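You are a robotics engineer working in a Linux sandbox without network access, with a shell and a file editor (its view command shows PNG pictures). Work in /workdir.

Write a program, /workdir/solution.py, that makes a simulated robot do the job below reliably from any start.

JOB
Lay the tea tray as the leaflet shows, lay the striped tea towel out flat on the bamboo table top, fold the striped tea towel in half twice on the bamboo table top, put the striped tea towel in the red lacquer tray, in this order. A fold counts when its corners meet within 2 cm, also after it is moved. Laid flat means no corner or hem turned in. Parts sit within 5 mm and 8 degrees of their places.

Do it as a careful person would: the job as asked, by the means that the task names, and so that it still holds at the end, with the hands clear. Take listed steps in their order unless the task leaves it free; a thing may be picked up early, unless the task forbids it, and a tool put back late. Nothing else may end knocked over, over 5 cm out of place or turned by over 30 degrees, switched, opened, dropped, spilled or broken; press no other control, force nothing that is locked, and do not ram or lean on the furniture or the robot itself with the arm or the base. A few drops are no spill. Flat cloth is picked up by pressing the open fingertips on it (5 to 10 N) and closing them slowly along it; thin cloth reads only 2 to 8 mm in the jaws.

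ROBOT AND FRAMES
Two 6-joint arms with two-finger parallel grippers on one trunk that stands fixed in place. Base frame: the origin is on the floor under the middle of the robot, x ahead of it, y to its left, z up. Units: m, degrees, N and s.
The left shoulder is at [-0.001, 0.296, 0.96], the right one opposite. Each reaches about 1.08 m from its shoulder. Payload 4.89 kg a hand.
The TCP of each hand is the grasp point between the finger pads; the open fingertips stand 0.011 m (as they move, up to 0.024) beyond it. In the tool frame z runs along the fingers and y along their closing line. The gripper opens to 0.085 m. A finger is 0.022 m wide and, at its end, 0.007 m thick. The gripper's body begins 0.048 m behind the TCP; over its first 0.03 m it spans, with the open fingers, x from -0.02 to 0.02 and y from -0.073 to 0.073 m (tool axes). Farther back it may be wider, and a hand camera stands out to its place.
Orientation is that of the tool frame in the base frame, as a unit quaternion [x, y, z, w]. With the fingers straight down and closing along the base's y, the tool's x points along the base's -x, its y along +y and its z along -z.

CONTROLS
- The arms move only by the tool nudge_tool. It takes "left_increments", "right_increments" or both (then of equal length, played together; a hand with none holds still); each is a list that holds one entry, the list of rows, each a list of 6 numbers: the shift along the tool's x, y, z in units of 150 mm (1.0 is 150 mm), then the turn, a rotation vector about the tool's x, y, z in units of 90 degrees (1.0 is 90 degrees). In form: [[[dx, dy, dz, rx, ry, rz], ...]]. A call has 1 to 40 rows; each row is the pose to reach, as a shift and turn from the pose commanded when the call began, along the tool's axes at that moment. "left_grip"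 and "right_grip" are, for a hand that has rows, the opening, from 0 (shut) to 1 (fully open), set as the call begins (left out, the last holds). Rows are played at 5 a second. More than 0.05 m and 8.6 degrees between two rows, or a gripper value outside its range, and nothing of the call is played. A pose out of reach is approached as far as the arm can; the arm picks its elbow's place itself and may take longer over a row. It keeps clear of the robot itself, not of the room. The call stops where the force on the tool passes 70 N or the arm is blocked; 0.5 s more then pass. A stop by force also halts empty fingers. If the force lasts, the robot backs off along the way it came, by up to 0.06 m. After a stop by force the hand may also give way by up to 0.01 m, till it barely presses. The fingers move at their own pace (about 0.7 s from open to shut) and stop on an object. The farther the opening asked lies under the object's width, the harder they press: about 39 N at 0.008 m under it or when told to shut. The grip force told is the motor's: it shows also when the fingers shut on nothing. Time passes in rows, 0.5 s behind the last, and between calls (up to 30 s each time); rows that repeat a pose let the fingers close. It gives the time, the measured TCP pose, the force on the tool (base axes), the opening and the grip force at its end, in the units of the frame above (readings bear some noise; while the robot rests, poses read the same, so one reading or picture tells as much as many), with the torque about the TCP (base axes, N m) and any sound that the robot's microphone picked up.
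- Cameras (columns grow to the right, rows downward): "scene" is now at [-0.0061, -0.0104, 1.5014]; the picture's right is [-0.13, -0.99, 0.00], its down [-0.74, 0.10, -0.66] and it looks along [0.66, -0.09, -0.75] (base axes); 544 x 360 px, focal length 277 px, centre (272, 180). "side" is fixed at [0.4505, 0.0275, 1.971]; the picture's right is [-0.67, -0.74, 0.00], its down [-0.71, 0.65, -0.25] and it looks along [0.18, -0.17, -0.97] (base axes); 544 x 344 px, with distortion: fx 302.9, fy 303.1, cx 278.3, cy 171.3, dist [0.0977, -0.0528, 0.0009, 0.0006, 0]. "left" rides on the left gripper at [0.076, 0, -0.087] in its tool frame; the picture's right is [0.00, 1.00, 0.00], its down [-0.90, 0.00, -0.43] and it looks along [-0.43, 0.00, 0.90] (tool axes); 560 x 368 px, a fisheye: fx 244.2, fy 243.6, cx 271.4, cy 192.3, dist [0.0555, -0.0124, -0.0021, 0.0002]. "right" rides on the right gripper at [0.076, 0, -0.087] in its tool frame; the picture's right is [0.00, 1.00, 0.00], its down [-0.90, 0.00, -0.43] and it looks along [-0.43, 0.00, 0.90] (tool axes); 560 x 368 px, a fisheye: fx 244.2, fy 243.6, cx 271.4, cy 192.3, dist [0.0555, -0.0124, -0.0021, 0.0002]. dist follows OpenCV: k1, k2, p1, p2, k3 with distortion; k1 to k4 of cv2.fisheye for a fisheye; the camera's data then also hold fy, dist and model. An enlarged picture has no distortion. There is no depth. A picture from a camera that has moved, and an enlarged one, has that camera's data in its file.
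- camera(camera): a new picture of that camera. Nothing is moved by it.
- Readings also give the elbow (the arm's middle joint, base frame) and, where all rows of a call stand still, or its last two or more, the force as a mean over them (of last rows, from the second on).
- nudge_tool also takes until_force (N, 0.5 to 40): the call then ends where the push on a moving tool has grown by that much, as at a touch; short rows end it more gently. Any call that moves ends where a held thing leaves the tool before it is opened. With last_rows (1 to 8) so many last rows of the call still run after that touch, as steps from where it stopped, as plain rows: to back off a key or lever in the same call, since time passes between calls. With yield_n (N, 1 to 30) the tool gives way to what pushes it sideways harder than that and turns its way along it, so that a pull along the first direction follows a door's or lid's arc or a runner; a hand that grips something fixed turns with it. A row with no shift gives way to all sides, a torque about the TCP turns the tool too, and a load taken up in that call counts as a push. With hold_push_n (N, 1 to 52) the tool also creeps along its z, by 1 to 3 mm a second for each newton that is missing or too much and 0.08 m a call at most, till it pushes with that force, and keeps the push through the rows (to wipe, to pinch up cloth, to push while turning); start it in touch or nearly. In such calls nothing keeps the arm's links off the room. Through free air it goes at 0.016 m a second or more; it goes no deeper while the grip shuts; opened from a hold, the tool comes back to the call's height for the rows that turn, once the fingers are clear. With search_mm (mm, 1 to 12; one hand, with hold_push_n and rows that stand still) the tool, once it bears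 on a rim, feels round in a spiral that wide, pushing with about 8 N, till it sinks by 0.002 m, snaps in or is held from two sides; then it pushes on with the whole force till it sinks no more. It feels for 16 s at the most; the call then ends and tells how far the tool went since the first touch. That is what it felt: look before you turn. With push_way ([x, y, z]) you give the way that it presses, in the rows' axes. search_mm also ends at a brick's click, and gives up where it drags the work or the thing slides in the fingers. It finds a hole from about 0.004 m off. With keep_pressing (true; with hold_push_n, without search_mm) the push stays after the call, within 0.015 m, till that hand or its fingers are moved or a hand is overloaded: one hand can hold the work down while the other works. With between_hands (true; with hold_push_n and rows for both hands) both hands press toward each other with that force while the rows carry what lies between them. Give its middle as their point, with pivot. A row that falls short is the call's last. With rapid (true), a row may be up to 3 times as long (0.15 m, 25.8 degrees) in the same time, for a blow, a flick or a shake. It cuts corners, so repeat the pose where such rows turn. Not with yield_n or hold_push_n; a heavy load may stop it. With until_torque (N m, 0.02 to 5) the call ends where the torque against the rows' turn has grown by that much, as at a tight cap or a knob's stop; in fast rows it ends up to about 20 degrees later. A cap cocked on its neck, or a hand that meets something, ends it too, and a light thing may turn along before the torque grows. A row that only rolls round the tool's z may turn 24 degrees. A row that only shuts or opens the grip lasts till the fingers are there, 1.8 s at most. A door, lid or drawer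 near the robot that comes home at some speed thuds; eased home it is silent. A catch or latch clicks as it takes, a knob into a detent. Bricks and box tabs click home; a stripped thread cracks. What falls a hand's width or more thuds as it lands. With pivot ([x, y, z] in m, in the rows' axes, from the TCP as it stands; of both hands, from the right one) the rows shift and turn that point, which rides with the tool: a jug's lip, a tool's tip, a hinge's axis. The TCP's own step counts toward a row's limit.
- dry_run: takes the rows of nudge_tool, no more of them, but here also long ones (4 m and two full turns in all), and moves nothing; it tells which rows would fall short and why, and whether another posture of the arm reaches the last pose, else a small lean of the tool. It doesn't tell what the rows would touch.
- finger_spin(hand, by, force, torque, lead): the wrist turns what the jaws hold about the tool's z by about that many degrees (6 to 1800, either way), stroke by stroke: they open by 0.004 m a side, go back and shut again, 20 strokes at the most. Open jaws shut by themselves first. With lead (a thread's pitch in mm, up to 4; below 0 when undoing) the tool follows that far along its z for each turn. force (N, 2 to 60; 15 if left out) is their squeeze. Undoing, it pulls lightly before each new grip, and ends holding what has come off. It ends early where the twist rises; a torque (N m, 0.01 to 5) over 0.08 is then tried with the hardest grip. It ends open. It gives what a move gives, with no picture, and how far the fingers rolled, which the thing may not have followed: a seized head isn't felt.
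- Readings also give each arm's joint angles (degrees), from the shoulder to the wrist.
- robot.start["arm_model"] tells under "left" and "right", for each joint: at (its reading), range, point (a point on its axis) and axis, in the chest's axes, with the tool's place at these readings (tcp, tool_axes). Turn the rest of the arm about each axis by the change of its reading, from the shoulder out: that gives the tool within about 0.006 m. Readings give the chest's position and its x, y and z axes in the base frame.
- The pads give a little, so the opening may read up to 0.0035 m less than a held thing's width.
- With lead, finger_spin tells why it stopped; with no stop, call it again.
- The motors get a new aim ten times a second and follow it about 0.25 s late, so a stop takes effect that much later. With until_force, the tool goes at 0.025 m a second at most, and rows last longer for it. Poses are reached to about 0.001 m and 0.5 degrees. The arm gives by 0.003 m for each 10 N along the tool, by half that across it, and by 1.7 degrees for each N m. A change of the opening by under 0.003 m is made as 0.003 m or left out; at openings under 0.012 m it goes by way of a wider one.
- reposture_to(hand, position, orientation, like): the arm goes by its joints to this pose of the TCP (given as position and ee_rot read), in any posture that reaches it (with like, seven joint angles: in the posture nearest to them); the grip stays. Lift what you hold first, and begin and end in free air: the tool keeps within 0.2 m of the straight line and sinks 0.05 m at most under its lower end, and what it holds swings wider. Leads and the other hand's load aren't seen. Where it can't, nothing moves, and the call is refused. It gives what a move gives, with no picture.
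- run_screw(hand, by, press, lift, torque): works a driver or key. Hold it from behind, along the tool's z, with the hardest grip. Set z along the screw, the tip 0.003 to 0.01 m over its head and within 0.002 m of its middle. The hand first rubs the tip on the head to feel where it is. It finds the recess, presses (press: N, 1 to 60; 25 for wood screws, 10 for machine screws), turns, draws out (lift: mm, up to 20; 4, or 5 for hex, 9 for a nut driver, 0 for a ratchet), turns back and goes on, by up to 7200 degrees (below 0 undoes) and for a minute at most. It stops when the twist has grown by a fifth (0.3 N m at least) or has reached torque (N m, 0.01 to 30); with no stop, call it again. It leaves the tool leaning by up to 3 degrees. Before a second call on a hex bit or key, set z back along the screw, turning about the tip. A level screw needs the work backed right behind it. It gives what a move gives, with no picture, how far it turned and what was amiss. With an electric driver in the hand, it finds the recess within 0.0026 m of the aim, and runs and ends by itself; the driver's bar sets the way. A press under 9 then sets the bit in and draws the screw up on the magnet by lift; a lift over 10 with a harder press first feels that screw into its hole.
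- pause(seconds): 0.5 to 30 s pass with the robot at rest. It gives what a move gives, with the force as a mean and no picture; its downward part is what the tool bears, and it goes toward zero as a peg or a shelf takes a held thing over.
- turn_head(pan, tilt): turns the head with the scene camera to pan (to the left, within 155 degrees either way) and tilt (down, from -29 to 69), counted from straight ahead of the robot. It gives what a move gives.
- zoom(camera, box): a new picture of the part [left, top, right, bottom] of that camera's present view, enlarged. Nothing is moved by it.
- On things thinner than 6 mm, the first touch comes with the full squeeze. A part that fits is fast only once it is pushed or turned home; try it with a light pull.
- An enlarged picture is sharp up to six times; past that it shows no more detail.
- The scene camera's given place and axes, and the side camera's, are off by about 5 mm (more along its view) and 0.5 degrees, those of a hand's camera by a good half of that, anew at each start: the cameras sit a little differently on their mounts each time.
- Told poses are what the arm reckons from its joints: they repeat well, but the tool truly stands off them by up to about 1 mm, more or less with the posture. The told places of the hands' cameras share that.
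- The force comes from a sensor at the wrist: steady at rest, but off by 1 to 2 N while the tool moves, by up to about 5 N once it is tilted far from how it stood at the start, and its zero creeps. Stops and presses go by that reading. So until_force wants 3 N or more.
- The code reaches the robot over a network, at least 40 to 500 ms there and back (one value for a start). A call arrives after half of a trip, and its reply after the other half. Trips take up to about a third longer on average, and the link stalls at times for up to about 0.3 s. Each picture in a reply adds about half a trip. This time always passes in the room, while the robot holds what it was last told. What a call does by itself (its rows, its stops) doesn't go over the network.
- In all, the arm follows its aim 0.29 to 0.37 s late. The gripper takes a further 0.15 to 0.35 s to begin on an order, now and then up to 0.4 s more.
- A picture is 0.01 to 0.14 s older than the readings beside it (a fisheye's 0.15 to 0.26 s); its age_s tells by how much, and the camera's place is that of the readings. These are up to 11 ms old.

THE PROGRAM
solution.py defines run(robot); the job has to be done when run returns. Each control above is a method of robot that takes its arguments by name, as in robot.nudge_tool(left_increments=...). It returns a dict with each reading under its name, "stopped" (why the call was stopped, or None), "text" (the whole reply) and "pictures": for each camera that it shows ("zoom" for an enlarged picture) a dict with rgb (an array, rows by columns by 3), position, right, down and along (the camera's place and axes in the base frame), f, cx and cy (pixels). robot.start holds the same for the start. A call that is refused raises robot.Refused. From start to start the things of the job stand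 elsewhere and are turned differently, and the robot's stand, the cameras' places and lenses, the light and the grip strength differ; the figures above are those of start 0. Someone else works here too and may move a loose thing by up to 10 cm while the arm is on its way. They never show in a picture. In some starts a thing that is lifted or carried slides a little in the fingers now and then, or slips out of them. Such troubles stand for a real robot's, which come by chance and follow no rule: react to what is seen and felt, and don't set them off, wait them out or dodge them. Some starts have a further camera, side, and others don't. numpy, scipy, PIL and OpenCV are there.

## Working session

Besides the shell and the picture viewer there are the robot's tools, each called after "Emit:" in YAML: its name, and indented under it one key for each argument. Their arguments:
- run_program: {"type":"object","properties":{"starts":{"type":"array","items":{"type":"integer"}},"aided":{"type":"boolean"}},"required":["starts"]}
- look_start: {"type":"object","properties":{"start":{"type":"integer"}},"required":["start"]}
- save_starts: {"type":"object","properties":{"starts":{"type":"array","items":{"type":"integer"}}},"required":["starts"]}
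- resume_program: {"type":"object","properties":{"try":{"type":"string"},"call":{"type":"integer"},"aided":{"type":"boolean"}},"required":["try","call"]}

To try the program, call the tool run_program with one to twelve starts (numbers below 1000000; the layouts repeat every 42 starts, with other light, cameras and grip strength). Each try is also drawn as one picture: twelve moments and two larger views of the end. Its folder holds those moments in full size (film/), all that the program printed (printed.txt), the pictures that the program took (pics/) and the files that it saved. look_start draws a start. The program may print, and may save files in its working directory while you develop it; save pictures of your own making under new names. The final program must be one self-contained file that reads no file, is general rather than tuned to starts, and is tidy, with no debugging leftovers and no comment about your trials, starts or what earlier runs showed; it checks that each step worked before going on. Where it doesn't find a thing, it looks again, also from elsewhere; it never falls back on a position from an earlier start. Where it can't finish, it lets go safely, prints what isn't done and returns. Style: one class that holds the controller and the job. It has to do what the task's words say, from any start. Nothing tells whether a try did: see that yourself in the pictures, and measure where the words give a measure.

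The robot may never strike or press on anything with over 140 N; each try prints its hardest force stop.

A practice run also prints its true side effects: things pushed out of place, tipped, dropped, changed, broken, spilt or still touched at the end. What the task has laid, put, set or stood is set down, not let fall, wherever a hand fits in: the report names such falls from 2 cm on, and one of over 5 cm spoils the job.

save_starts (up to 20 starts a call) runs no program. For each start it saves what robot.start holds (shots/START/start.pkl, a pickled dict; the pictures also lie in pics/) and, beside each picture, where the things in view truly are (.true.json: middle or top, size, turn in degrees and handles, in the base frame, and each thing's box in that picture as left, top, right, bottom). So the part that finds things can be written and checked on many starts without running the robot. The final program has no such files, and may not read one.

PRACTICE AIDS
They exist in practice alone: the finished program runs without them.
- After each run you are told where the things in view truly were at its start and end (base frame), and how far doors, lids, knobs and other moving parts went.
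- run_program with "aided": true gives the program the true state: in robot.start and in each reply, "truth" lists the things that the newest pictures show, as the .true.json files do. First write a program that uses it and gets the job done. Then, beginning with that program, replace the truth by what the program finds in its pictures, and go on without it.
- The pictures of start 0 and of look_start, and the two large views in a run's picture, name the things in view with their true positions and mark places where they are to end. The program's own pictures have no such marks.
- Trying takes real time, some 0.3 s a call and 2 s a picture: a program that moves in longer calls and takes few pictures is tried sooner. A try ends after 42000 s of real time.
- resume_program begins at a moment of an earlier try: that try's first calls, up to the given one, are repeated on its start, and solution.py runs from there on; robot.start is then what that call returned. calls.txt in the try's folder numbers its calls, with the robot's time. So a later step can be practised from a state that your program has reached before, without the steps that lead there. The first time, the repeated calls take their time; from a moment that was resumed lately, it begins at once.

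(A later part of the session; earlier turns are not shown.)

```bash
cd /workdir && cat src/00_head.py src/10_geom.py src/20_vision.py
```

```text
"""Lay the tea tray, then spread the tea towel, fold it twice and put it in the red tray."""
import cv2
import numpy as np
from scipy import ndimage, optimize
from scipy.spatial.transform import Rotation

X, Y, Z = np.eye(3)
HANDS = ("left", "right")
OPEN = 0.085
JOINT_MARGIN = np.array([3, 3, 18, 3, 3, 3])
TABLE = 0.74
LINK_RADII = np.array([0.07, 0.063, 0.055, 0.05])
WALL_MARGIN = 0.012

# The tea set. The tray's axes: x along its length toward the cups, y to the left of that.
TRAY_HALF, TRAY_TOP, RECESS_FLOOR = np.array([0.1125, 0.07]), 0.023, 0.018
RECESSES = np.array([(-0.0565, 0.0), (0.0495, -0.026), (0.018, 0.0335), (0.0805, 0.0335)])
RECESS_RADII = (0.0268, 0.0165, 0.0165, 0.0165)
# ring: radius and height of the edge that a part is measured by; grip: width and height of the
# place where it is held; low: how far down on it the fingers come.
PARTS = {
    "teapot": {"radius": 0.033, "height": 0.055, "ring": (0.0206, 0.055), "grip": (0.066, 0.030), "low": 0.013},
    "lid": {"radius": 0.0245, "height": 0.028, "ring": (0.0248, 0.007), "grip": (0.0146, 0.025), "low": 0.015},
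    "cup": {"radius": 0.025, "height": 0.033, "ring": (0.0251, 0.033), "grip": (0.049, 0.032), "low": 0.013},
}
# Spout and handle as chains of balls: distance from the pot's axis, height, radius.
SPOUT = np.array([(32, 24, 6.5), (47, 30, 5.2), (56, 50, 3.5)]) / 1000
HANDLE = np.array([(-30, 41, 3.7), (-46, 44, 3.7), (-54, 39, 3.7), (-55, 28, 3.7),
                   (-50, 21, 3.7), (-33, 18, 3.7)]) / 1000
LID_SEAT = 0.048
MAP_STEP = 0.0025
TRAVEL = TABLE + 0.15
GRIP_PLAY = 0.015
HOVER = 0.018
LEFT_REST = np.array([0.5, 0.25, 1.05, 0, 0, 0])


def vec(*parts):
    return np.hstack(parts).astype(float)


def norm(v):
    return np.linalg.norm(v, axis=-1)


def unit(v):
    return np.asarray(v, float) / max(norm(v), 1e-9)


def heading(v):
    return np.degrees(np.arctan2(v[1], v[0]))


def towards(degrees):
    return np.stack([np.cos(np.radians(degrees)), np.sin(np.radians(degrees))], -1)


def wrap(degrees, period=360.0):
    return (degrees + period / 2) % period - period / 2


def rot(axis, degrees):
    return cv2.Rodrigues(unit(axis) * np.radians(degrees))[0]


def rotvec(R):
    return Rotation.from_matrix(R).as_rotvec()


def pose(position, yaw=0.0, lean=(0.0, 0.0)):
    """A hand's pose: TCP, turn about the vertical, and the level way (degrees) the fingertips swing."""
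    return vec(position, yaw, lean)


def axes(p):
    """The tool's axes at a pose."""
    swing = cv2.Rodrigues(np.radians([p[5], -p[4], 0.0]))[0]
    return swing @ rot(Z, p[3]) @ np.diag([-1.0, 1.0, -1.0])


def pose_of(position, R):
    lean = unit(R[:2, 2]) * np.degrees(np.arccos(np.clip(-R[2, 2], -1, 1)))
    turn = axes(pose(position, 0.0, lean)).T @ R
    return pose(position, -heading(turn[:2, 0]), lean)


def arm_chain(model, chest):
    """The moving joints of an arm, in the base frame."""
    keep = [i for i, a in enumerate(model["axis"]) if norm(a) > 0.5]
    return {"keep": keep, "at": np.array(model["at"])[keep], "range": np.array(model["range"])[keep],
            "point": np.array(model["point"])[keep] + chest, "axis": [unit(model["axis"][i]) for i in keep],
            "tcp": np.array(model["tcp"]) + chest, "axes": np.array(model["tool_axes"]).T}


def forward(arm, joints):
    """TCP, tool axes, joint points and joint axes of an arm."""
    R, t, points, ways = np.eye(3), np.zeros(3), [], []
    for p, a, angle in zip(arm["point"], arm["axis"], np.radians(joints - arm["at"])):
        points.append(R @ p + t)
        ways.append(R @ a)
        turn = cv2.Rodrigues(a * angle)[0]
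        t, R = t + R @ (p - turn @ p), R @ turn
    return R @ arm["tcp"] + t, R @ arm["axes"], np.array(points), np.array(ways)


def inverse(arm, p, joints):
    """Joint angles for a pose, well inside their ranges and near the given ones, or None."""
    R, low, high = axes(p), arm["range"][:, 0] + JOINT_MARGIN, arm["range"][:, 1] - 3
    for _ in range(30):
        tcp, now, points, ways = forward(arm, joints)
        error = vec(p[:3] - tcp, 0.3 * cv2.Rodrigues(R @ now.T)[0].ravel())
        if norm(error) < 5e-4:
            return joints
        J = np.vstack([np.cross(ways, tcp - points).T, 0.3 * ways.T])
        step = np.degrees(np.linalg.solve(J.T @ J + 1e-4 * np.eye(6), J.T @ error))
        joints = np.clip(joints + step * min(1, 30 / np.abs(step).max()), low, high)
    return None


def fingertip(opening):
    """How far the fingertips stand beyond the TCP."""
    return np.sqrt(0.055 ** 2 - (opening / 2 - 0.006) ** 2) - 0.030


def finger_sections(opening):
    """Cross-sections (z, half width, inner y, outer y) of a finger, from its tip back."""
    tip, y = fingertip(opening), opening / 2
    return [(tip, 0.011, y, y + 0.007), (tip - 0.037, 0.0135, y, y + 0.017),
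            (tip - 0.05, 0.018, y, y + 0.03), (-0.078, 0.02, 0.035, 0.073)]


def hand_hull(opening):
    """Points on the outside of the gripper and its camera, in the tool's axes."""
    sections = np.array(finger_sections(opening))
    sections = np.vstack([np.linspace(a, b, 4) for a, b in zip(sections, sections[1:])])
    fingers = [(a * x, side * y, z) for z, x, *ys in sections for y in ys for a in (-1, 0, 1) for side in (-1, 1)]
    body = [(*0.04 * towards(a), z) for a in range(0, 360, 45) for z in (-0.08, -0.12)]
    camera = [(0.076 + x, y, -0.095 + z) for x in (-0.02, 0.03) for y in (-0.025, 0, 0.025) for z in (-0.025, 0.02)]
    return np.array(fingers + body + camera)


def project(pic, points):
    """Pixels at which a picture shows points of the base frame."""
    d = np.asarray(points, float) - pic["position"]
    x, y, z = d @ pic["right"], d @ pic["down"], d @ pic["along"]
    if pic.get("model") == "fisheye":
        r = np.maximum(np.hypot(x, y), 1e-9)
        t = np.minimum(np.arctan2(r, z), 1.5)
        scale = t * (1 + sum(k * t ** (2 * i + 2) for i, k in enumerate(pic["dist"]))) / r
    else:
        scale = 1 / np.maximum(z, 1e-3)
    return np.stack([pic["cx"] + pic["f"] * x * scale,
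                     pic["cy"] + pic.get("fy", pic["f"]) * y * scale], -1) - 0.5


def unhidden(pic, tcp, R, opening):
    """Mask of a hand camera's pixels that show the room and not the hand itself."""
    mask = np.ones(pic["rgb"].shape[:2], np.uint8)
    if pic.get("model") == "fisheye":
        mask = cv2.circle(mask * 0, (int(pic["cx"]), int(pic["cy"])), int(1.08 * pic["f"]), 1, -1)
    sections = finger_sections(opening)
    blocks = [[(a * (x + 0.001), side * y, z + 0.002) for z, x, y0, y1 in pair
               for a in (-1, 1) for y in (y0 - 0.003, y1 + 0.004)]
              for side in (-1, 1) for pair in zip(sections, sections[1:])]
    blocks.append([(x, y, z) for x in (-0.032, 0.034) for y in (-0.04, 0.04) for z in (-0.056, -0.08)])
    for block in blocks:
        pixels = np.clip(project(pic, tcp + np.array(block) @ R.T), -1e4, 1e4)
        cv2.fillConvexPoly(mask, cv2.convexHull(pixels.astype(np.int32)), 0)
    return mask


def wood_colour(rgb, mask):
    """The bamboo's colour in a picture: the reference for all other colours in it."""
    c = rgb[::3, ::3][mask[::3, ::3] > 0].astype(np.float32) + 1
    r, g, b = c.T
    wood = (r > 70) & (g / r > 0.6) & (g / r < 0.95) & (b / g < 0.8)
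    return np.median(c[wood] if wood.sum() > 50 else c, axis=0)


def sample(pic, points):
    """Colours (as multiples of the bamboo's) at a 2-D array of points, and which of them are in view."""
    uv = np.clip(project(pic, points), -1e4, 1e4).astype(np.float32)
    seen = cv2.remap(pic["mask"], uv, None, cv2.INTER_NEAREST) > 0
    return cv2.remap(pic["tone"], uv, None, cv2.INTER_LINEAR, borderMode=cv2.BORDER_REPLICATE), seen


def grid(centre, half, step, z):
    """A level grid of points; its first index runs along x, its second along y."""
    hx, hy = (np.round(np.broadcast_to(half, 2) / step)).astype(int)
    x, y = np.mgrid[-hx:hx + 1, -hy:hy + 1] * step
    return np.stack([x + centre[0], y + centre[1], np.full(x.shape, z)], -1)


def remounted(pic, mount):
    """The picture with its camera shifted (m) and turned (rad) in the camera's own axes."""
    C = np.stack([pic["right"], pic["down"], pic["along"]], 1)
    right, below, along = (C @ cv2.Rodrigues(mount[3:])[0]).T
    return {**pic, "position": pic["position"] + C @ mount[:3], "right": right, "down": below, "along": along}


def hues(tone):
    """How much greener than red, and how much bluer than green, a colour is than the bamboo."""
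    light = np.log(tone + 0.02)
    return light[..., 1] - light[..., 0], light[..., 2] - light[..., 1]


def clay_share(tone):
    green, blue = hues(tone)
    return np.clip((0.5 * blue - green) / 0.22, 0, 1)


def materials(tone):
    green, blue = hues(tone)
    return {"wood": (np.abs(green) < 0.09) & (blue + green < 0.22) & (blue < 0.16),
            "pale": (green > 0.09) & (green < 0.3) & (blue + green > 0.26),
            "teal": (green > 0.31) & (blue > 0.2),
            "clay": (0.5 * blue - green > 0.12) & (green < -0.04),
            "red": green < -0.2}


def disc(radius):
    n = int(np.ceil(radius))
    return (np.hypot(*np.mgrid[-n:n + 1, -n:n + 1]) <= radius).astype(np.uint8)


def grown(mask, radius):
    change = cv2.dilate if radius > 0 else cv2.erode
    return change(mask.astype(np.uint8), disc(abs(radius))) > 0


def largest(mask, weight=None):
    """The connected part of a mask with the most pixels, or the most weight."""
    labels, count = ndimage.label(mask)
    sums = np.bincount(labels[mask if weight is None else mask & weight], minlength=count + 1)
    return (labels == sums.argmax()) & mask


def round_spots(mask, points, radius, least, allowed=True):
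    """Middles of the round patches of that radius in a mask, the clearest first."""
    step = points[1, 0, 0] - points[0, 0, 0]
    kernels = [disc(r / step).astype(np.float32) for r in (0.9 * radius, radius + 0.004, radius + 0.011)]
    inner, near, far = (cv2.filter2D(mask.astype(np.float32), -1, k) for k in kernels)
    score = (inner / kernels[0].sum() - 0.8 * (far - near) / (kernels[2].sum() - kernels[1].sum())) * allowed
    spots = []
    while score.max() > least:
        spots.append(points.reshape(-1, 3)[score.argmax()])
        score[norm(points - spots[-1]) < 1.7 * radius] = 0
    return spots


def fit_ring(pic, guess, radius, shade, reach=0.012):
    """Finds a level ring across which shade(colour) rises outward: its middle and its radius, or None."""
    step = 0.0005
    points = grid(guess, radius + reach + 0.003, step, guess[2])
    tone, seen = sample(pic, points)
    slopes = np.array(np.gradient(cv2.GaussianBlur(shade(tone), (0, 0), 1.2))) * seen
    slopes /= np.hypot(*slopes) + np.percentile(np.hypot(*slopes), 90) + 1e-6
    n = int(radius / step) + 5
    way = np.mgrid[-n:n + 1, -n:n + 1] * step / radius
    band = np.exp(-((np.hypot(*way) - 1) * radius / 0.0008) ** 2)
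    votes = sum(cv2.filter2D(s, -1, w * band) for s, w in zip(slopes, way))
    centre = points.reshape(-1, 3)[np.argmax(np.where(norm(points - guess) < reach, votes, -np.inf))]

    rays, radii = towards(np.arange(0, 360, 3)), radius + np.arange(-0.003, 0.003, 0.0001)
    tone, seen = sample(pic, centre + radii[:, None] * np.c_[rays, np.zeros(len(rays))][:, None])
    rise = ndimage.gaussian_filter(shade(tone), (0.7, 3), order=(0, 1), mode=("wrap", "nearest"))
    usable = seen.all(1) & (rise.max(1) > 0.25 * np.percentile(rise.max(1), 80))
    if usable.mean() < 0.35:
        return None
    A, found = np.c_[rays, np.ones(len(rays))][usable], radii[rise.argmax(1)][usable]
    fit = vec(0, 0, np.median(found))
    for width in (0.001, 0.0006, 0.0004, 0.0003, 0.0003):
        weight = 1 / (1 + ((found - A @ fit) / width) ** 2)
        fit = np.linalg.lstsq(A * weight[:, None], found * weight, rcond=None)[0]
    if np.sum(np.abs(found - A @ fit) < 0.0005) < max(0.3 * len(rays), 0.55 * seen.all(1).sum()):
        return None
    return centre + vec(fit[:2], 0), fit[2]
```

```bash
cd /workdir && cat src/25_teavision.py src/40_ctrl.py
```

```text
def find_table(pic):
    """The x of the table's front edge and the y of its right edge, which stands at the wall."""
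    points = grid((0.65, -0.25), (0.45, 0.65), 0.002, TABLE)
    tone, seen = sample(pic, points)
    wood = materials(tone)["wood"] & seen
    top = largest(grown(grown(wood, -12), 12))
    edges = []
    for axis in (0, 1):
        border = top & np.roll(seen & ~top, 1, axis) & np.roll(seen & ~wood, 6, axis)
        votes = ndimage.gaussian_filter1d(border.sum(1 - axis).astype(float), 1.5)
        edges.append(points[0, 0, axis] + (votes.argmax() - 0.5) * 0.002 if votes.max() > 12 else None)
    return edges


def on_tray(tray, local, height):
    """Base-frame places of points given in the axes of the tea tray (x, y, heading)."""
    flat = tray[:2] + np.atleast_2d(local) @ rot(Z, tray[2])[:2, :2].T
    return np.c_[flat, np.full(len(flat), TABLE + height)]


def find_tea_tray(pic):
    """The empty tea tray's place (x, y, heading), by the pattern of its recesses."""
    points = grid((0.7, -0.25), (0.35, 0.55), 0.002, TABLE + TRAY_TOP)
    tone, seen = sample(pic, points)
    dark = seen & (tone[..., 0] < 0.72 * cv2.morphologyEx(tone[..., 0], cv2.MORPH_CLOSE, disc(17)))
    small = np.array(round_spots(dark, points, RECESS_RADII[1], 0.6))
    for large in round_spots(dark, points, RECESS_RADII[0], 0.6) if len(small) >= 3 else []:
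        trays = [vec(large[:2] - RECESSES[0, 0] * towards(a), a) for a in range(-180, 180)]
        misses = [norm(on_tray(t, RECESSES[1:], TRAY_TOP)[:, None] - small).min(1).max() for t in trays]
        if min(misses) < 0.008:
            return trays[np.argmin(misses)]
    return None


def find_recesses(pic, tray, reach=0.012):
    """The middles of those recesses that lie open in a picture, by their numbers."""
    rings = [fit_ring(pic, p, r, lambda tone: np.log(tone[..., 0] + 0.3), reach)
             for p, r in zip(on_tray(tray, RECESSES, TRAY_TOP), RECESS_RADII)]
    return {i: ring[0] for i, ring in enumerate(rings) if ring and abs(ring[1] - RECESS_RADII[i]) < 0.0015}


def fit_mount(pics, tray):
    """How a hand's camera sits on its mount, and the tray's place, from several views of the recesses."""
    views = [(pic, i, project(pic, p)) for pic in pics for i, p in find_recesses(pic, tray).items()]
    if len(views) < 3 * len(pics):
        return None

    def misses(v):
        places = on_tray(tray + v[6:], RECESSES, TRAY_TOP)
        angles = [(project(remounted(pic, v[:6]), places[i]) - pixel) / pic["f"] for pic, i, pixel in views]
        return vec(np.ravel(angles) / 0.001, v[:3] / 0.004, v[3:6] / 0.005)

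    fit = optimize.least_squares(misses, np.zeros(9), loss="soft_l1", x_scale=vec(np.full(8, 0.003), 1))
    return (fit.x[:6], tray + fit.x[6:]) if np.abs(fit.fun).max() < 8 else None


def find_parts(pic, area):
    """Rough places of the tea things within an area (front, back, right, left): (kind, foot)."""
    def view(height):
        points = grid((np.mean(area[:2]), np.mean(area[2:])), np.diff(area)[::2] / 2 + 0.05, 0.002, TABLE + height)
        tone, seen = sample(pic, points)
        x, y = points[..., 0], points[..., 1]
        inside = (x > area[0] + 0.005) & (x < area[1]) & (y > area[2] + 0.012) & (y < area[3])
        return points, {k: m & seen for k, m in materials(tone).items()}, inside & grown(seen, -8)

    points, made, inside = view(0.033)
    cups = round_spots(made["pale"] & ~grown(made["teal"], 1), points, 0.025, 0.55, inside)
    lacquer = grown(grown(made["red"], -20), 32)
    pots = round_spots(made["clay"] & ~lacquer, points, 0.034, 0.62, inside)
    points, made, inside = view(0.011)
    lids = round_spots(made["clay"] & ~lacquer, points, 0.0245, 0.55, inside)
    depth = [np.percentile(sample(pic, grid(p, 0.016, 0.002, TABLE + 0.055))[0][..., 0], 30) for p in pots]
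    pots = [pots[i] for i in np.argsort(depth)[:1]]
    lids = [p for p in lids if all(norm(p[:2] - q[:2]) > 0.045 for q in pots)]
    return [(kind, vec(p[:2], TABLE)) for kind, spots in (("teapot", pots), ("lid", lids), ("cup", cups)) for p in spots]


def measure_part(pic, kind, foot, reach=0.012, held=False):
    """The exact place of a part's foot; the height of a held part follows from how large it looks."""
    radius, height = PARTS[kind]["ring"]
    shade = {"teapot": lambda tone: np.log(tone[..., 0] + 0.1), "lid": lambda tone: -clay_share(tone),
             "cup": lambda tone: -np.log(tone[..., 2] + 0.1) - hues(tone)[0]}[kind]
    ring = fit_ring(pic, foot + height * Z, radius, shade, reach)
    if ring is None or abs(ring[1] - radius) > 0.0025:
        return None
    scale = radius / ring[1] if held else 1.0
    return pic["position"] + (ring[0] - pic["position"]) * scale - height * Z


def teapot_limbs(foot, spout):
    """Spout and handle as balls (middle, radius), for a spout that points to that heading."""
    balls = np.vstack([np.linspace(a, b, 6) for limb in (SPOUT, HANDLE) for a, b in zip(limb, limb[1:])])
    return [(foot + vec(towards(spout) * out, up), radius) for out, up, radius in balls]


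def find_spout(pics, foot):
    """The heading of the teapot's spout, and by how much (mm2) it fits better than the opposite one."""
    step, headings = 0.0007, np.arange(-180, 180, 1.5)
    points = grid(foot, 0.095, step, foot[2] + 0.03)
    body = [(foot + h * Z, np.interp(h, (0.006, 0.017, 0.038, 0.052), (0.023, 0.034, 0.034, 0.024)))
            for h in np.arange(0, 0.056, 0.003)]

    def outline(eye, balls):
        mask = np.zeros(points.shape[:2], np.uint8)
        for middle, radius in balls:
            scale = (eye[2] - points[0, 0, 2]) / (eye[2] - middle[2])
            i, j, _ = (eye + (middle - eye) * scale - points[0, 0]) / step * 16
            cv2.circle(mask, (int(j), int(i)), int(radius * scale / step * 16), 1, -1, shift=4)
        return mask > 0

    scores = np.zeros(len(headings))
    for pic in pics:
        tone, seen = sample(pic, points)
        gain = (2 * clay_share(tone) - 0.8) * (seen & ~outline(pic["position"], body))
        scores += [gain[outline(pic["position"], teapot_limbs(foot, a))].sum() for a in headings]
    scores = ndimage.gaussian_filter1d(scores, 1, mode="wrap") * (1000 * step) ** 2
    best = headings[scores.argmax()]
    return best, scores.max() - scores[np.abs(wrap(headings - best)) > 90].max()


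def find_leaflet(pic, behind):
    """The x at which the leaflet begins, seen in a picture that shows the table beyond x = behind."""
    points = grid((behind + 0.1, pic["position"][1]), (0.1, 0.4), 0.002, TABLE)
    tone, seen = sample(pic, points)
    made = materials(tone)
    paper = grown(grown(made["pale"] & seen & ~grown(made["teal"], 8), -2), 2)
    paper &= np.maximum.accumulate(made["wood"] & seen, axis=0)
    return points[paper.sum(1) > 8, 0, 0].min(initial=behind + 0.08)


def map_points():
    return grid((0.7, -0.15), (0.5, 0.7), MAP_STEP, TABLE)


def map_height(heights, points):
    """What a height map holds at some points."""
    cells = np.round((points[..., :2] - (0.2, -0.85)) / MAP_STEP).astype(int)
    return heights[tuple(np.moveaxis(np.clip(cells, 0, np.array(heights.shape) - 1), -1, 0))]


def widened(heights, by):
    return cv2.dilate(heights, disc(by / MAP_STEP))


def hold_pose(kind, foot, yaw, tilt, higher=0.0):
    """The pose of a hand that holds a part, tilted about the line between its pads."""
    width, height = PARTS[kind]["grip"]
    p = pose(foot + height * Z, yaw, towards(yaw) * tilt)
    across, upright = np.abs(towards(90 - tilt))
    beyond = (height - PARTS[kind]["low"] - higher - 0.011 * across) / upright
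    return p + vec(axes(p)[:, 2] * (beyond - fingertip(width)), 0, 0, 0)


def lid_is_on(pic, place):
    return True


class TeaJob:
    """The controller and the job. A step that can't be done raises RuntimeError."""

    def __init__(self, robot):
        self.robot = robot
        self.first = self.now = robot.start
        chest = np.array(robot.start["chest position"])
        self.arm = {h: arm_chain(robot.start["arm_model"][h], chest) for h in HANDS}
        self.mount = {h: np.zeros(6) for h in HANDS}
        self.wall = None
        self.front = None
        self.back = None
        self.tray = None
        self.seated = []

    # ---------------------------------------------------------------- moving

    def call(self, name, **arguments):
        reply = getattr(self.robot, name)(**arguments)
        if "left_position" in reply:
            self.now = reply
        return reply

    def frame(self, hand):
        return np.array(self.now[hand + "_position"]), Rotation.from_quat(self.now[hand + "_ee_rot"]).as_matrix()

    def at(self, hand):
        return pose_of(*self.frame(hand))

    def opening(self, hand):
        return self.now[hand + "_gripper_width"]

    def joints(self, hand):
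        return np.array(self.now[hand + "_joint angles"])[self.arm[hand]["keep"]]

    def wall_room(self, hand, p, opening=OPEN):
        """How far arm and hand stay from the wall at a pose; None if it is out of reach."""
        arm = self.arm[hand]
        seed = arm["at"].copy()
        seed[-1] += np.sign(arm["axis"][-1][2]) * (p[3] - pose_of(arm["tcp"], arm["axes"])[3])
        joints = inverse(arm, p, seed)
        if joints is None:
            return None
        if self.wall is None:
            return np.inf
        links = forward(arm, joints)[2][2:, 1] - LINK_RADII
        return min(links.min(), (p[:3] + hand_hull(opening) @ axes(p).T)[:, 1].min()) - self.wall

    def possible(self, hand, p, opening=OPEN, margin=WALL_MARGIN):
        room = self.wall_room(hand, p, opening)
        return room is not None and room >= margin

    def leaned(self, hand, position, yaw=0.0, opening=OPEN):
        """The most upright pose at a position that is in reach and clear of the wall."""
        outward = unit(position[:2] - self.arm[hand]["point"][0][:2])
        for degrees in range(0, 56, 5):
            for way in (outward, -Y[:2], unit(outward - Y[:2])):
                p = pose(position, yaw, way * degrees)
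                if self.possible(hand, p, opening):
                    return p
        raise RuntimeError(f"the {hand} hand can't reach {np.round(position, 2)}")

    def move(self, paths, speed=0.22, turn=38.0, grip=None, hold=0, **options):
        """Leads one or both hands through lists of poses; tells why they were stopped, or None."""
        knots = {h: np.vstack([self.at(h), path]) for h, path in paths.items()}
        seconds = 1e-3
        for k in knots.values():
            d = np.diff(k, axis=0)
            swing = np.hypot(d[:, 3], norm(d[:, 4:])) + 0.3 * np.minimum(np.abs(d[:, 3]), norm(d[:, 4:]))
            seconds = np.maximum(seconds, np.maximum(norm(d[:, :3]) / speed, swing / turn))
        times = vec(0, np.cumsum(seconds))
        count = int(np.ceil(times[-1] * 5))
        steps = np.ones(1) if times[-1] < 0.1 else vec(0.5, np.ones(count - 1), 0.5)
        moments = np.cumsum(vec(steps, np.zeros(hold))) / steps.sum() * times[-1]
        rows = {h: np.stack([np.interp(moments, times, c) for c in k.T], 1) for h, k in knots.items()}
        return self.play(rows, grip, **options)

    def play(self, rows, grip=None, **options):
        for hand, poses in rows.items():
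            limit = min(0.002, (self.wall_room(hand, self.at(hand), self.opening(hand)) or 0) - 0.002)
            rooms = [self.wall_room(hand, p, self.opening(hand)) for p in poses[::-3]]
            if any(room is not None and room < limit for room in rooms):
                raise RuntimeError(f"the {hand} arm's way leads into the wall")
        count = len(next(iter(rows.values())))
        for part in np.array_split(np.arange(count), int(np.ceil(count / 40))):
            arguments = dict(options)
            for hand, poses in rows.items():
                tcp, R = self.frame(hand)
                arguments[hand + "_increments"] = [[
                    vec((p[:3] - tcp) @ R / 0.15, rotvec(R.T @ axes(p)) / (np.pi / 2)).tolist() for p in poses[part]]]
                if grip is not None:
                    arguments[hand + "_grip"] = float(np.clip(grip / OPEN, 0, 1))
            stopped = self.call("nudge_tool", **arguments)["stopped"]
            if stopped:
                return stopped
        return None

    def go(self, hand, *path, **how):
        return self.move({hand: path}, **how)

    def shifted(self, hand, by):
        return self.at(hand) + vec(by, 0, 0, 0)

    def set_grip(self, hands, opening, **how):
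        return self.move({h: [self.at(h)] for h in hands}, grip=opening, **how)

    # ---------------------------------------------------------------- looking

    def look(self, hand, at=None, radius=None):
        """A picture from a hand's camera; with a point and a radius, an enlarged one of that spot."""
        tcp, R = self.frame(hand)
        if at is None:
            pic = self.call("camera", camera=hand)["pictures"][hand]
        else:
            pic = self.call("zoom", camera=hand, box=self.zoom_box(hand, at, radius))["pictures"]["zoom"]
        pic = remounted(pic, self.mount[hand])
        pic["mask"] = unhidden(pic, tcp, R, self.opening(hand))
        pic["tone"] = (pic["rgb"].astype(np.float32) + 1) / wood_colour(pic["rgb"], pic["mask"])
        return pic

    def zoom_box(self, hand, at, radius):
        first, (tcp, R) = self.first, self.frame(hand)
        wide = first["pictures"][hand]
        spot = first[hand + "_position"] + Rotation.from_quat(first[hand + "_ee_rot"]).apply((at - tcp) @ R)
        size = np.array(wide["rgb"].shape[1::-1])
        half = np.clip(wide["f"] * np.arctan(radius / norm(spot - wide["position"])), 35, size[1] / 2)
        middle = np.clip(project(wide, spot), half, size - half)
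        return [int(v) for v in vec(middle - half, middle + half)]
```

```bash
cd /workdir && cat src/50_tea.py
```

```text
    # ---------------------------------------------------------------- the workplace

    def off_wall(self, hand, p, opening=OPEN):
        """The pose, moved away from the wall if it lies too near it."""
        for _ in range(3):
            room = self.wall_room(hand, p, opening)
            if room is None or room > WALL_MARGIN / 2:
                break
            p = p + vec(0, WALL_MARGIN - room, 0, 0, 0, 0)
        return p

    def route(self, hand, target, height=TRAVEL):
        """A way for an empty hand: up to a safe height, across, and down."""
        ends = [vec(p[:2], max(p[2], height), p[3:]) for p in (self.at(hand), target)]
        across = [self.off_wall(hand, p, self.opening(hand)) for p in np.linspace(*ends, 7)[1:-1]]
        return [ends[0], *across, ends[1], target]

    def travel(self, targets, height=TRAVEL, **how):
        stopped = self.move({h: self.route(h, p, height) for h, p in targets.items()}, hold=1, **how)
        if stopped:
            raise RuntimeError(f"a hand was stopped on its way ({stopped})")

    def find_workplace(self):
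        """Finds the table's edges, the leaflet and the tea tray, and how the right camera sits."""
        self.travel({"left": LEFT_REST, "right": pose((0.6, -0.3, 1.1))})
        for x, y in ((0.6, -0.3), (0.5, -0.3), (0.7, -0.3), (0.55, -0.2)):
            self.travel({"right": self.leaned("right", vec(x, y, 1.1))})
            self.front, self.wall = find_table(self.look("right"))
            if self.front is not None and self.wall is not None:
                break
        else:
            raise RuntimeError("the table's edges were not found")
        for attempt in range(4):
            pic = self.overview(attempt)
            tray = find_tea_tray(pic)
            fitted = None if tray is None else fit_mount(self.views_of(on_tray(tray, (0.015, 0), TRAY_TOP)[0]), tray)
            if fitted:
                self.mount["right"], self.tray = fitted
                pic = remounted(pic, self.mount["right"])
                self.front, self.wall = (old if new is None else new
                                         for old, new in zip((self.front, self.wall), find_table(pic)))
                self.back = find_leaflet(pic, self.tray[0] + TRAY_HALF[1])
                return
        raise RuntimeError("the tea tray was not found")

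    def views_of(self, spot):
        pics = []
        for yaw in (-75, 0, 75):
            self.travel({"right": self.leaned("right", spot + vec(0.03 * towards(yaw), 0.15), yaw)})
            pics.append(self.look("right", spot, 0.12))
        return pics

    def overview(self, attempt=0):
        """A picture of the table's right half, each further attempt from another place."""
        offset = ((0, 0), (-0.04, 0.12), (0.04, -0.05), (0, 0.25))[attempt % 4]
        self.travel({"right": self.leaned("right", vec(vec(self.front + 0.2, self.wall + 0.26) + offset, 1.07))})
        return self.look("right")

    def parts_in(self, pic):
        parts = []
        for kind, foot in find_parts(pic, vec(self.front, self.back - 0.02, self.wall, self.wall + 0.9)):
            eye = pic["position"]
            raised = eye + (foot - eye) * (1 - RECESS_FLOOR / (eye[2] - TABLE))
            parts.append((kind, raised if self.over_tea_tray(raised) else foot))
        return parts

    def over_tea_tray(self, points):
        return (np.abs((points[..., :2] - self.tray[:2]) @ rot(Z, self.tray[2])[:2, :2]) < TRAY_HALF).all(-1)

    def height_map(self, pics, without=None):
        """How high things stand on the table, leaving out the part whose foot is given."""
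        points = map_points()
        layers = [TRAY_TOP * self.over_tea_tray(points), np.clip(3 * (points[..., 0] - self.back), 0, 0.3)]
        tone, seen = sample(pics[0], points)
        made = materials(tone)
        teal = grown(made["teal"] & seen & (points[..., 0] > self.front), -1)
        cloth = grown(teal, 6) & ~made["wood"]
        layers += [cloth * np.minimum(0.015 + MAP_STEP * ndimage.distance_transform_edt(cloth), 0.08),
                   0.02 * grown(grown(made["red"] & seen, -16), 18)]
        for kind, foot in [part for pic in pics for part in self.parts_in(pic)] + self.seated:
            if without is None or norm(foot[:2] - without[:2]) > 0.02:
                top = foot[2] - TABLE + PARTS[kind]["height"]
                layers.append(top * (norm(points[..., :2] - foot[:2]) < PARTS[kind]["radius"]))
        for middle, radius in teapot_limbs(self.seated[0][1], self.tray[2]) if self.seated else []:
            layers.append((middle[2] + radius - TABLE) * (norm(points[..., :2] - middle[:2]) < radius))
        return TABLE + np.max(layers, axis=0)

    # ---------------------------------------------------------------- the tea tray

    def lay_tea_tray(self):
        self.find_workplace()
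        places = on_tray(self.tray, RECESSES, RECESS_FLOOR)
        self.seat("teapot", places[0])
        self.seat("lid", self.seated[0][1] + LID_SEAT * Z)
        for place in places[1:]:
            self.seat("cup", place)

    def seat(self, kind, place):
        """Brings a part to its place, again and again till it is seen to sit there."""
        misses = 0
        for _ in range(10):
            found = self.locate(kind, misses)
            if found is None:
                misses += 1
            elif self.transfer(kind, *found, place) and self.sits(kind, place):
                return
        raise RuntimeError(f"the {kind} could not be set in its place")

    def locate(self, kind, attempt):
        """A loose part of that kind: its foot, its spout's heading if it has one, and the things round it."""
        wide = self.overview(attempt)
        loose = [foot for k, foot in self.parts_in(wide)
                 if k == kind and all(norm(foot[:2] - f[:2]) > 0.02 for s, f in self.seated if s == kind)]
        wanted = 3 - sum(k == "cup" for k, _ in self.seated) if kind == "cup" else 1
        for rough in sorted(loose[:wanted + attempt], key=lambda foot: norm(foot[:2] - self.tray[:2])):
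            above = vec(rough[0] + 0.02, max(rough[1], self.wall + 0.12), TRAVEL)
            self.travel({"right": self.leaned("right", above)}, grip=OPEN)
            near = self.look("right", rough + 0.02 * Z, 0.1)
            foot = measure_part(near, kind, rough, 0.02)
            if foot is not None:
                heights = self.height_map([wide], foot)
                return foot, self.spout_heading(near, foot) if kind == "teapot" else None, heights
        return None

    def spout_heading(self, pic, foot):
        """Where spout and handle look too much alike, a view from their side tells them apart."""
        spout, lead = find_spout([pic], foot)
        if lead < 40:
            yaw = wrap(spout + 90, 180)
            above = vec(foot[:2] - 0.04 * towards(yaw), TRAVEL)
            self.travel({"right": self.leaned("right", np.maximum(above, (0, self.wall + 0.13, 0)), yaw)})
            spout, _ = find_spout([pic, self.look("right", foot + 0.03 * Z, 0.1)], foot)
        return spout

    def sits(self, kind, place):
        pic = self.look("right", place + 0.02 * Z, 0.08)
        foot = measure_part(pic, kind, place, 0.008)
        if kind == "lid":
            good = lid_is_on(pic, place)
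        else:
            good = foot is not None and norm(foot - place) < 0.0033
        if good and kind == "teapot":
            good = abs(wrap(find_spout([pic], foot)[0] - self.tray[2], 180)) < 5
        if good:
            self.seated.append((kind, place if kind == "lid" else foot))
        return good

    def plan_transfer(self, kind, foot, spout, heights, place, turn):
        """The poses in which to take and to set down a part; turn None leaves its heading free."""
        opening = PARTS[kind]["grip"][0] + GRIP_PLAY
        yaws = range(-165, 166, 15) if spout is None else [
            wrap(spout + side + off) for side in (0, 180) for off in range(-40, 41, 10)]
        for margin, higher in ((0.010, 0), (0.005, 0), (0.005, 0.012 * (kind != "lid")), (0.0025, 0)):
            ground, plans = widened(heights, margin), []

            def fits(p):
                hull = p[:3] + hand_hull(opening) @ axes(p).T
                return ((hull[:, 2] > map_height(ground, hull) + 0.001).all()
                        and self.possible("right", p, opening, min(WALL_MARGIN, 2 * margin)))

            for tilt in range(-55, 31, 5):
                takes = [p for p in (hold_pose(kind, foot, yaw, tilt, higher) for yaw in yaws) if fits(p)]
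                if turn is None:
                    sets = [p for p in (hold_pose(kind, place, yaw, tilt, higher) for yaw in yaws) if takes and fits(p)]
                    pairs = [(a, b) for a in takes for b in sets]
                else:
                    pairs = [(a, hold_pose(kind, place, wrap(a[3] + turn), tilt, higher)) for a in takes]
                    pairs = [(a, b) for a, b in pairs if fits(b)]
                for a, b in pairs:
                    askew = 0 if spout is None else abs(wrap(a[3] - spout, 180))
                    cost = abs(tilt + 5) + max(tilt, 0) + abs(a[3] - b[3]) / 8 + abs(a[3] - 30) / 15 + askew / 3
                    plans.append((cost, a, b))
            if plans:
                return min(plans, key=lambda plan: plan[0])[1:]
        return None

    def plan_stopover(self, kind, foot, spout, heights, turn):
        """A free spot away from the wall where a part can be set down and taken anew, with the poses for it."""
        spots = grid((self.front + 0.17, self.wall + 0.35), (0.12, 0.24), 0.015, TABLE).reshape(-1, 3)
        for room in (0.085, 0.07):
            free = spots[map_height(widened(heights, room), spots) < TABLE + 0.002]
            cost = norm(free - foot) + 3 * np.maximum(self.wall + 0.22 - free[:, 1], 0)
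            for spot in free[np.argsort(cost)[:6:2]]:
                for share in (1, 0.7, 0.4) if turn else (1,):
                    plan = self.plan_transfer(kind, foot, spout, heights, spot, turn and turn * share)
                    if plan:
                        return spot, plan
        raise RuntimeError(f"the {kind} stands where the hand can't take it")

    def transfer(self, kind, foot, spout, heights, place):
        """Moves a part toward its place; tells whether it was set down there."""
        width = PARTS[kind]["grip"][0]
        turn = None if spout is None else wrap(self.tray[2] - spout)
        goal, plan = place, self.plan_transfer(kind, foot, spout, heights, place, turn)
        if plan is None:
            goal, plan = self.plan_stopover(kind, foot, spout, heights, turn)
        take, put = plan
        done = (self.take_part(kind, foot, take, heights)
                and self.carry_part(kind, take[:3] - foot, put, goal, heights)
                and self.set_part_down(kind, put[:3] - goal, goal))
        self.set_grip(["right"], width + GRIP_PLAY)
        self.go("right", self.shifted("right", 0.03 * Z), self.shifted("right", (0, 0.003, 0.08)), speed=0.1, hold=1)
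        return done and goal is place

    def take_part(self, kind, foot, take, heights):
        width = PARTS[kind]["grip"][0]
        self.travel({"right": take + vec(0.055 * Z, 0, 0, 0)}, grip=width + GRIP_PLAY)
        exact = measure_part(self.look("right", foot + PARTS[kind]["ring"][1] * Z, 0.05), kind, foot, 0.008)
        if exact is None:
            return False
        take = take + vec(exact - foot, 0, 0, 0)
        self.go("right", take + vec((PARTS[kind]["height"] - PARTS[kind]["low"] + 0.005) * Z, 0, 0, 0), speed=0.1)
        if self.go("right", take, speed=0.025, until_force=5):
            return False
        self.set_grip(["right"], width - 0.011, hold=4)
        return self.holds(kind)

    def holds(self, kind):
        return abs(self.opening("right") + 0.0015 - PARTS[kind]["grip"][0]) < 0.006

    def carry_part(self, kind, reach, put, goal, heights):
        """Carries the held part upright to just above its goal, low and round what is in the way."""
        start, width = self.at("right"), PARTS[kind]["grip"][0]
        origin = start[:3] - reach
        under_part, under_hand = widened(heights, PARTS[kind]["radius"] + 0.012), widened(heights, 0.012)
        under_limbs = widened(heights, 0.07) - 0.012 if kind == "teapot" else under_part
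        turns = np.linspace(0, put[3] - start[3], 31)
        bends = grid((origin + goal) / 2, 0.12, 0.03, TABLE).reshape(-1, 3)
        bends = np.maximum(bends, (self.front + 0.04, min(origin[1], goal[1]), 0))
        tracks = [np.vstack([np.linspace(origin, b, 16), np.linspace(b, goal, 16)[1:]]) for b in bends]
        track = min(tracks, key=lambda t: norm(np.diff(t[:, :2], axis=0)) @ (1 + 100 * (map_height(under_part, t[1:]) - TABLE)))
        path = []
        for spot, turn in zip(track, turns):
            R = rot(Z, turn)
            p = self.off_wall("right", pose(vec(spot[:2], 0) + R @ reach, start[3] + turn, R[:2, :2] @ start[4:]), width)
            hull, spot = p[:3] + hand_hull(width) @ axes(p).T, p[:3] - R @ reach
            p[2] += 0.012 + max(map_height(under_part, spot), map_height(under_limbs, spot),
                                (map_height(under_hand, hull) - hull[:, 2]).max())
            path.append(p)
        path = np.array(path)
        along = vec(0, np.cumsum(norm(np.diff(path[:, :2], axis=0))))
        path[:, 2] = (path[:, 2] - np.abs(along - along[:, None])).max(1)
        hover = put + vec(HOVER * Z, 0, 0, 0)
        stopped = self.go("right", vec(start[:2], path[0, 2], start[3:]), *path, hover, speed=0.12, hold=1)
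        return not stopped and self.holds(kind)

    def set_part_down(self, kind, reach, goal):
        """Sees how the part now hangs in the fingers, brings it over its goal and lowers it till it bears."""
        expected = self.at("right")[:3] - reach
        pic = self.look("right", expected + PARTS[kind]["ring"][1] * Z, 0.06)
        foot = measure_part(pic, kind, expected, held=True)
        seated = self.shifted("right", goal - (expected if foot is None else foot))
        if self.go("right", seated + vec(0.009 * Z, 0, 0, 0), speed=0.04):
            return False
        self.go("right", seated - vec(0.008 * Z, 0, 0, 0), speed=0.007, until_force=3.5)
        return self.holds(kind)
```

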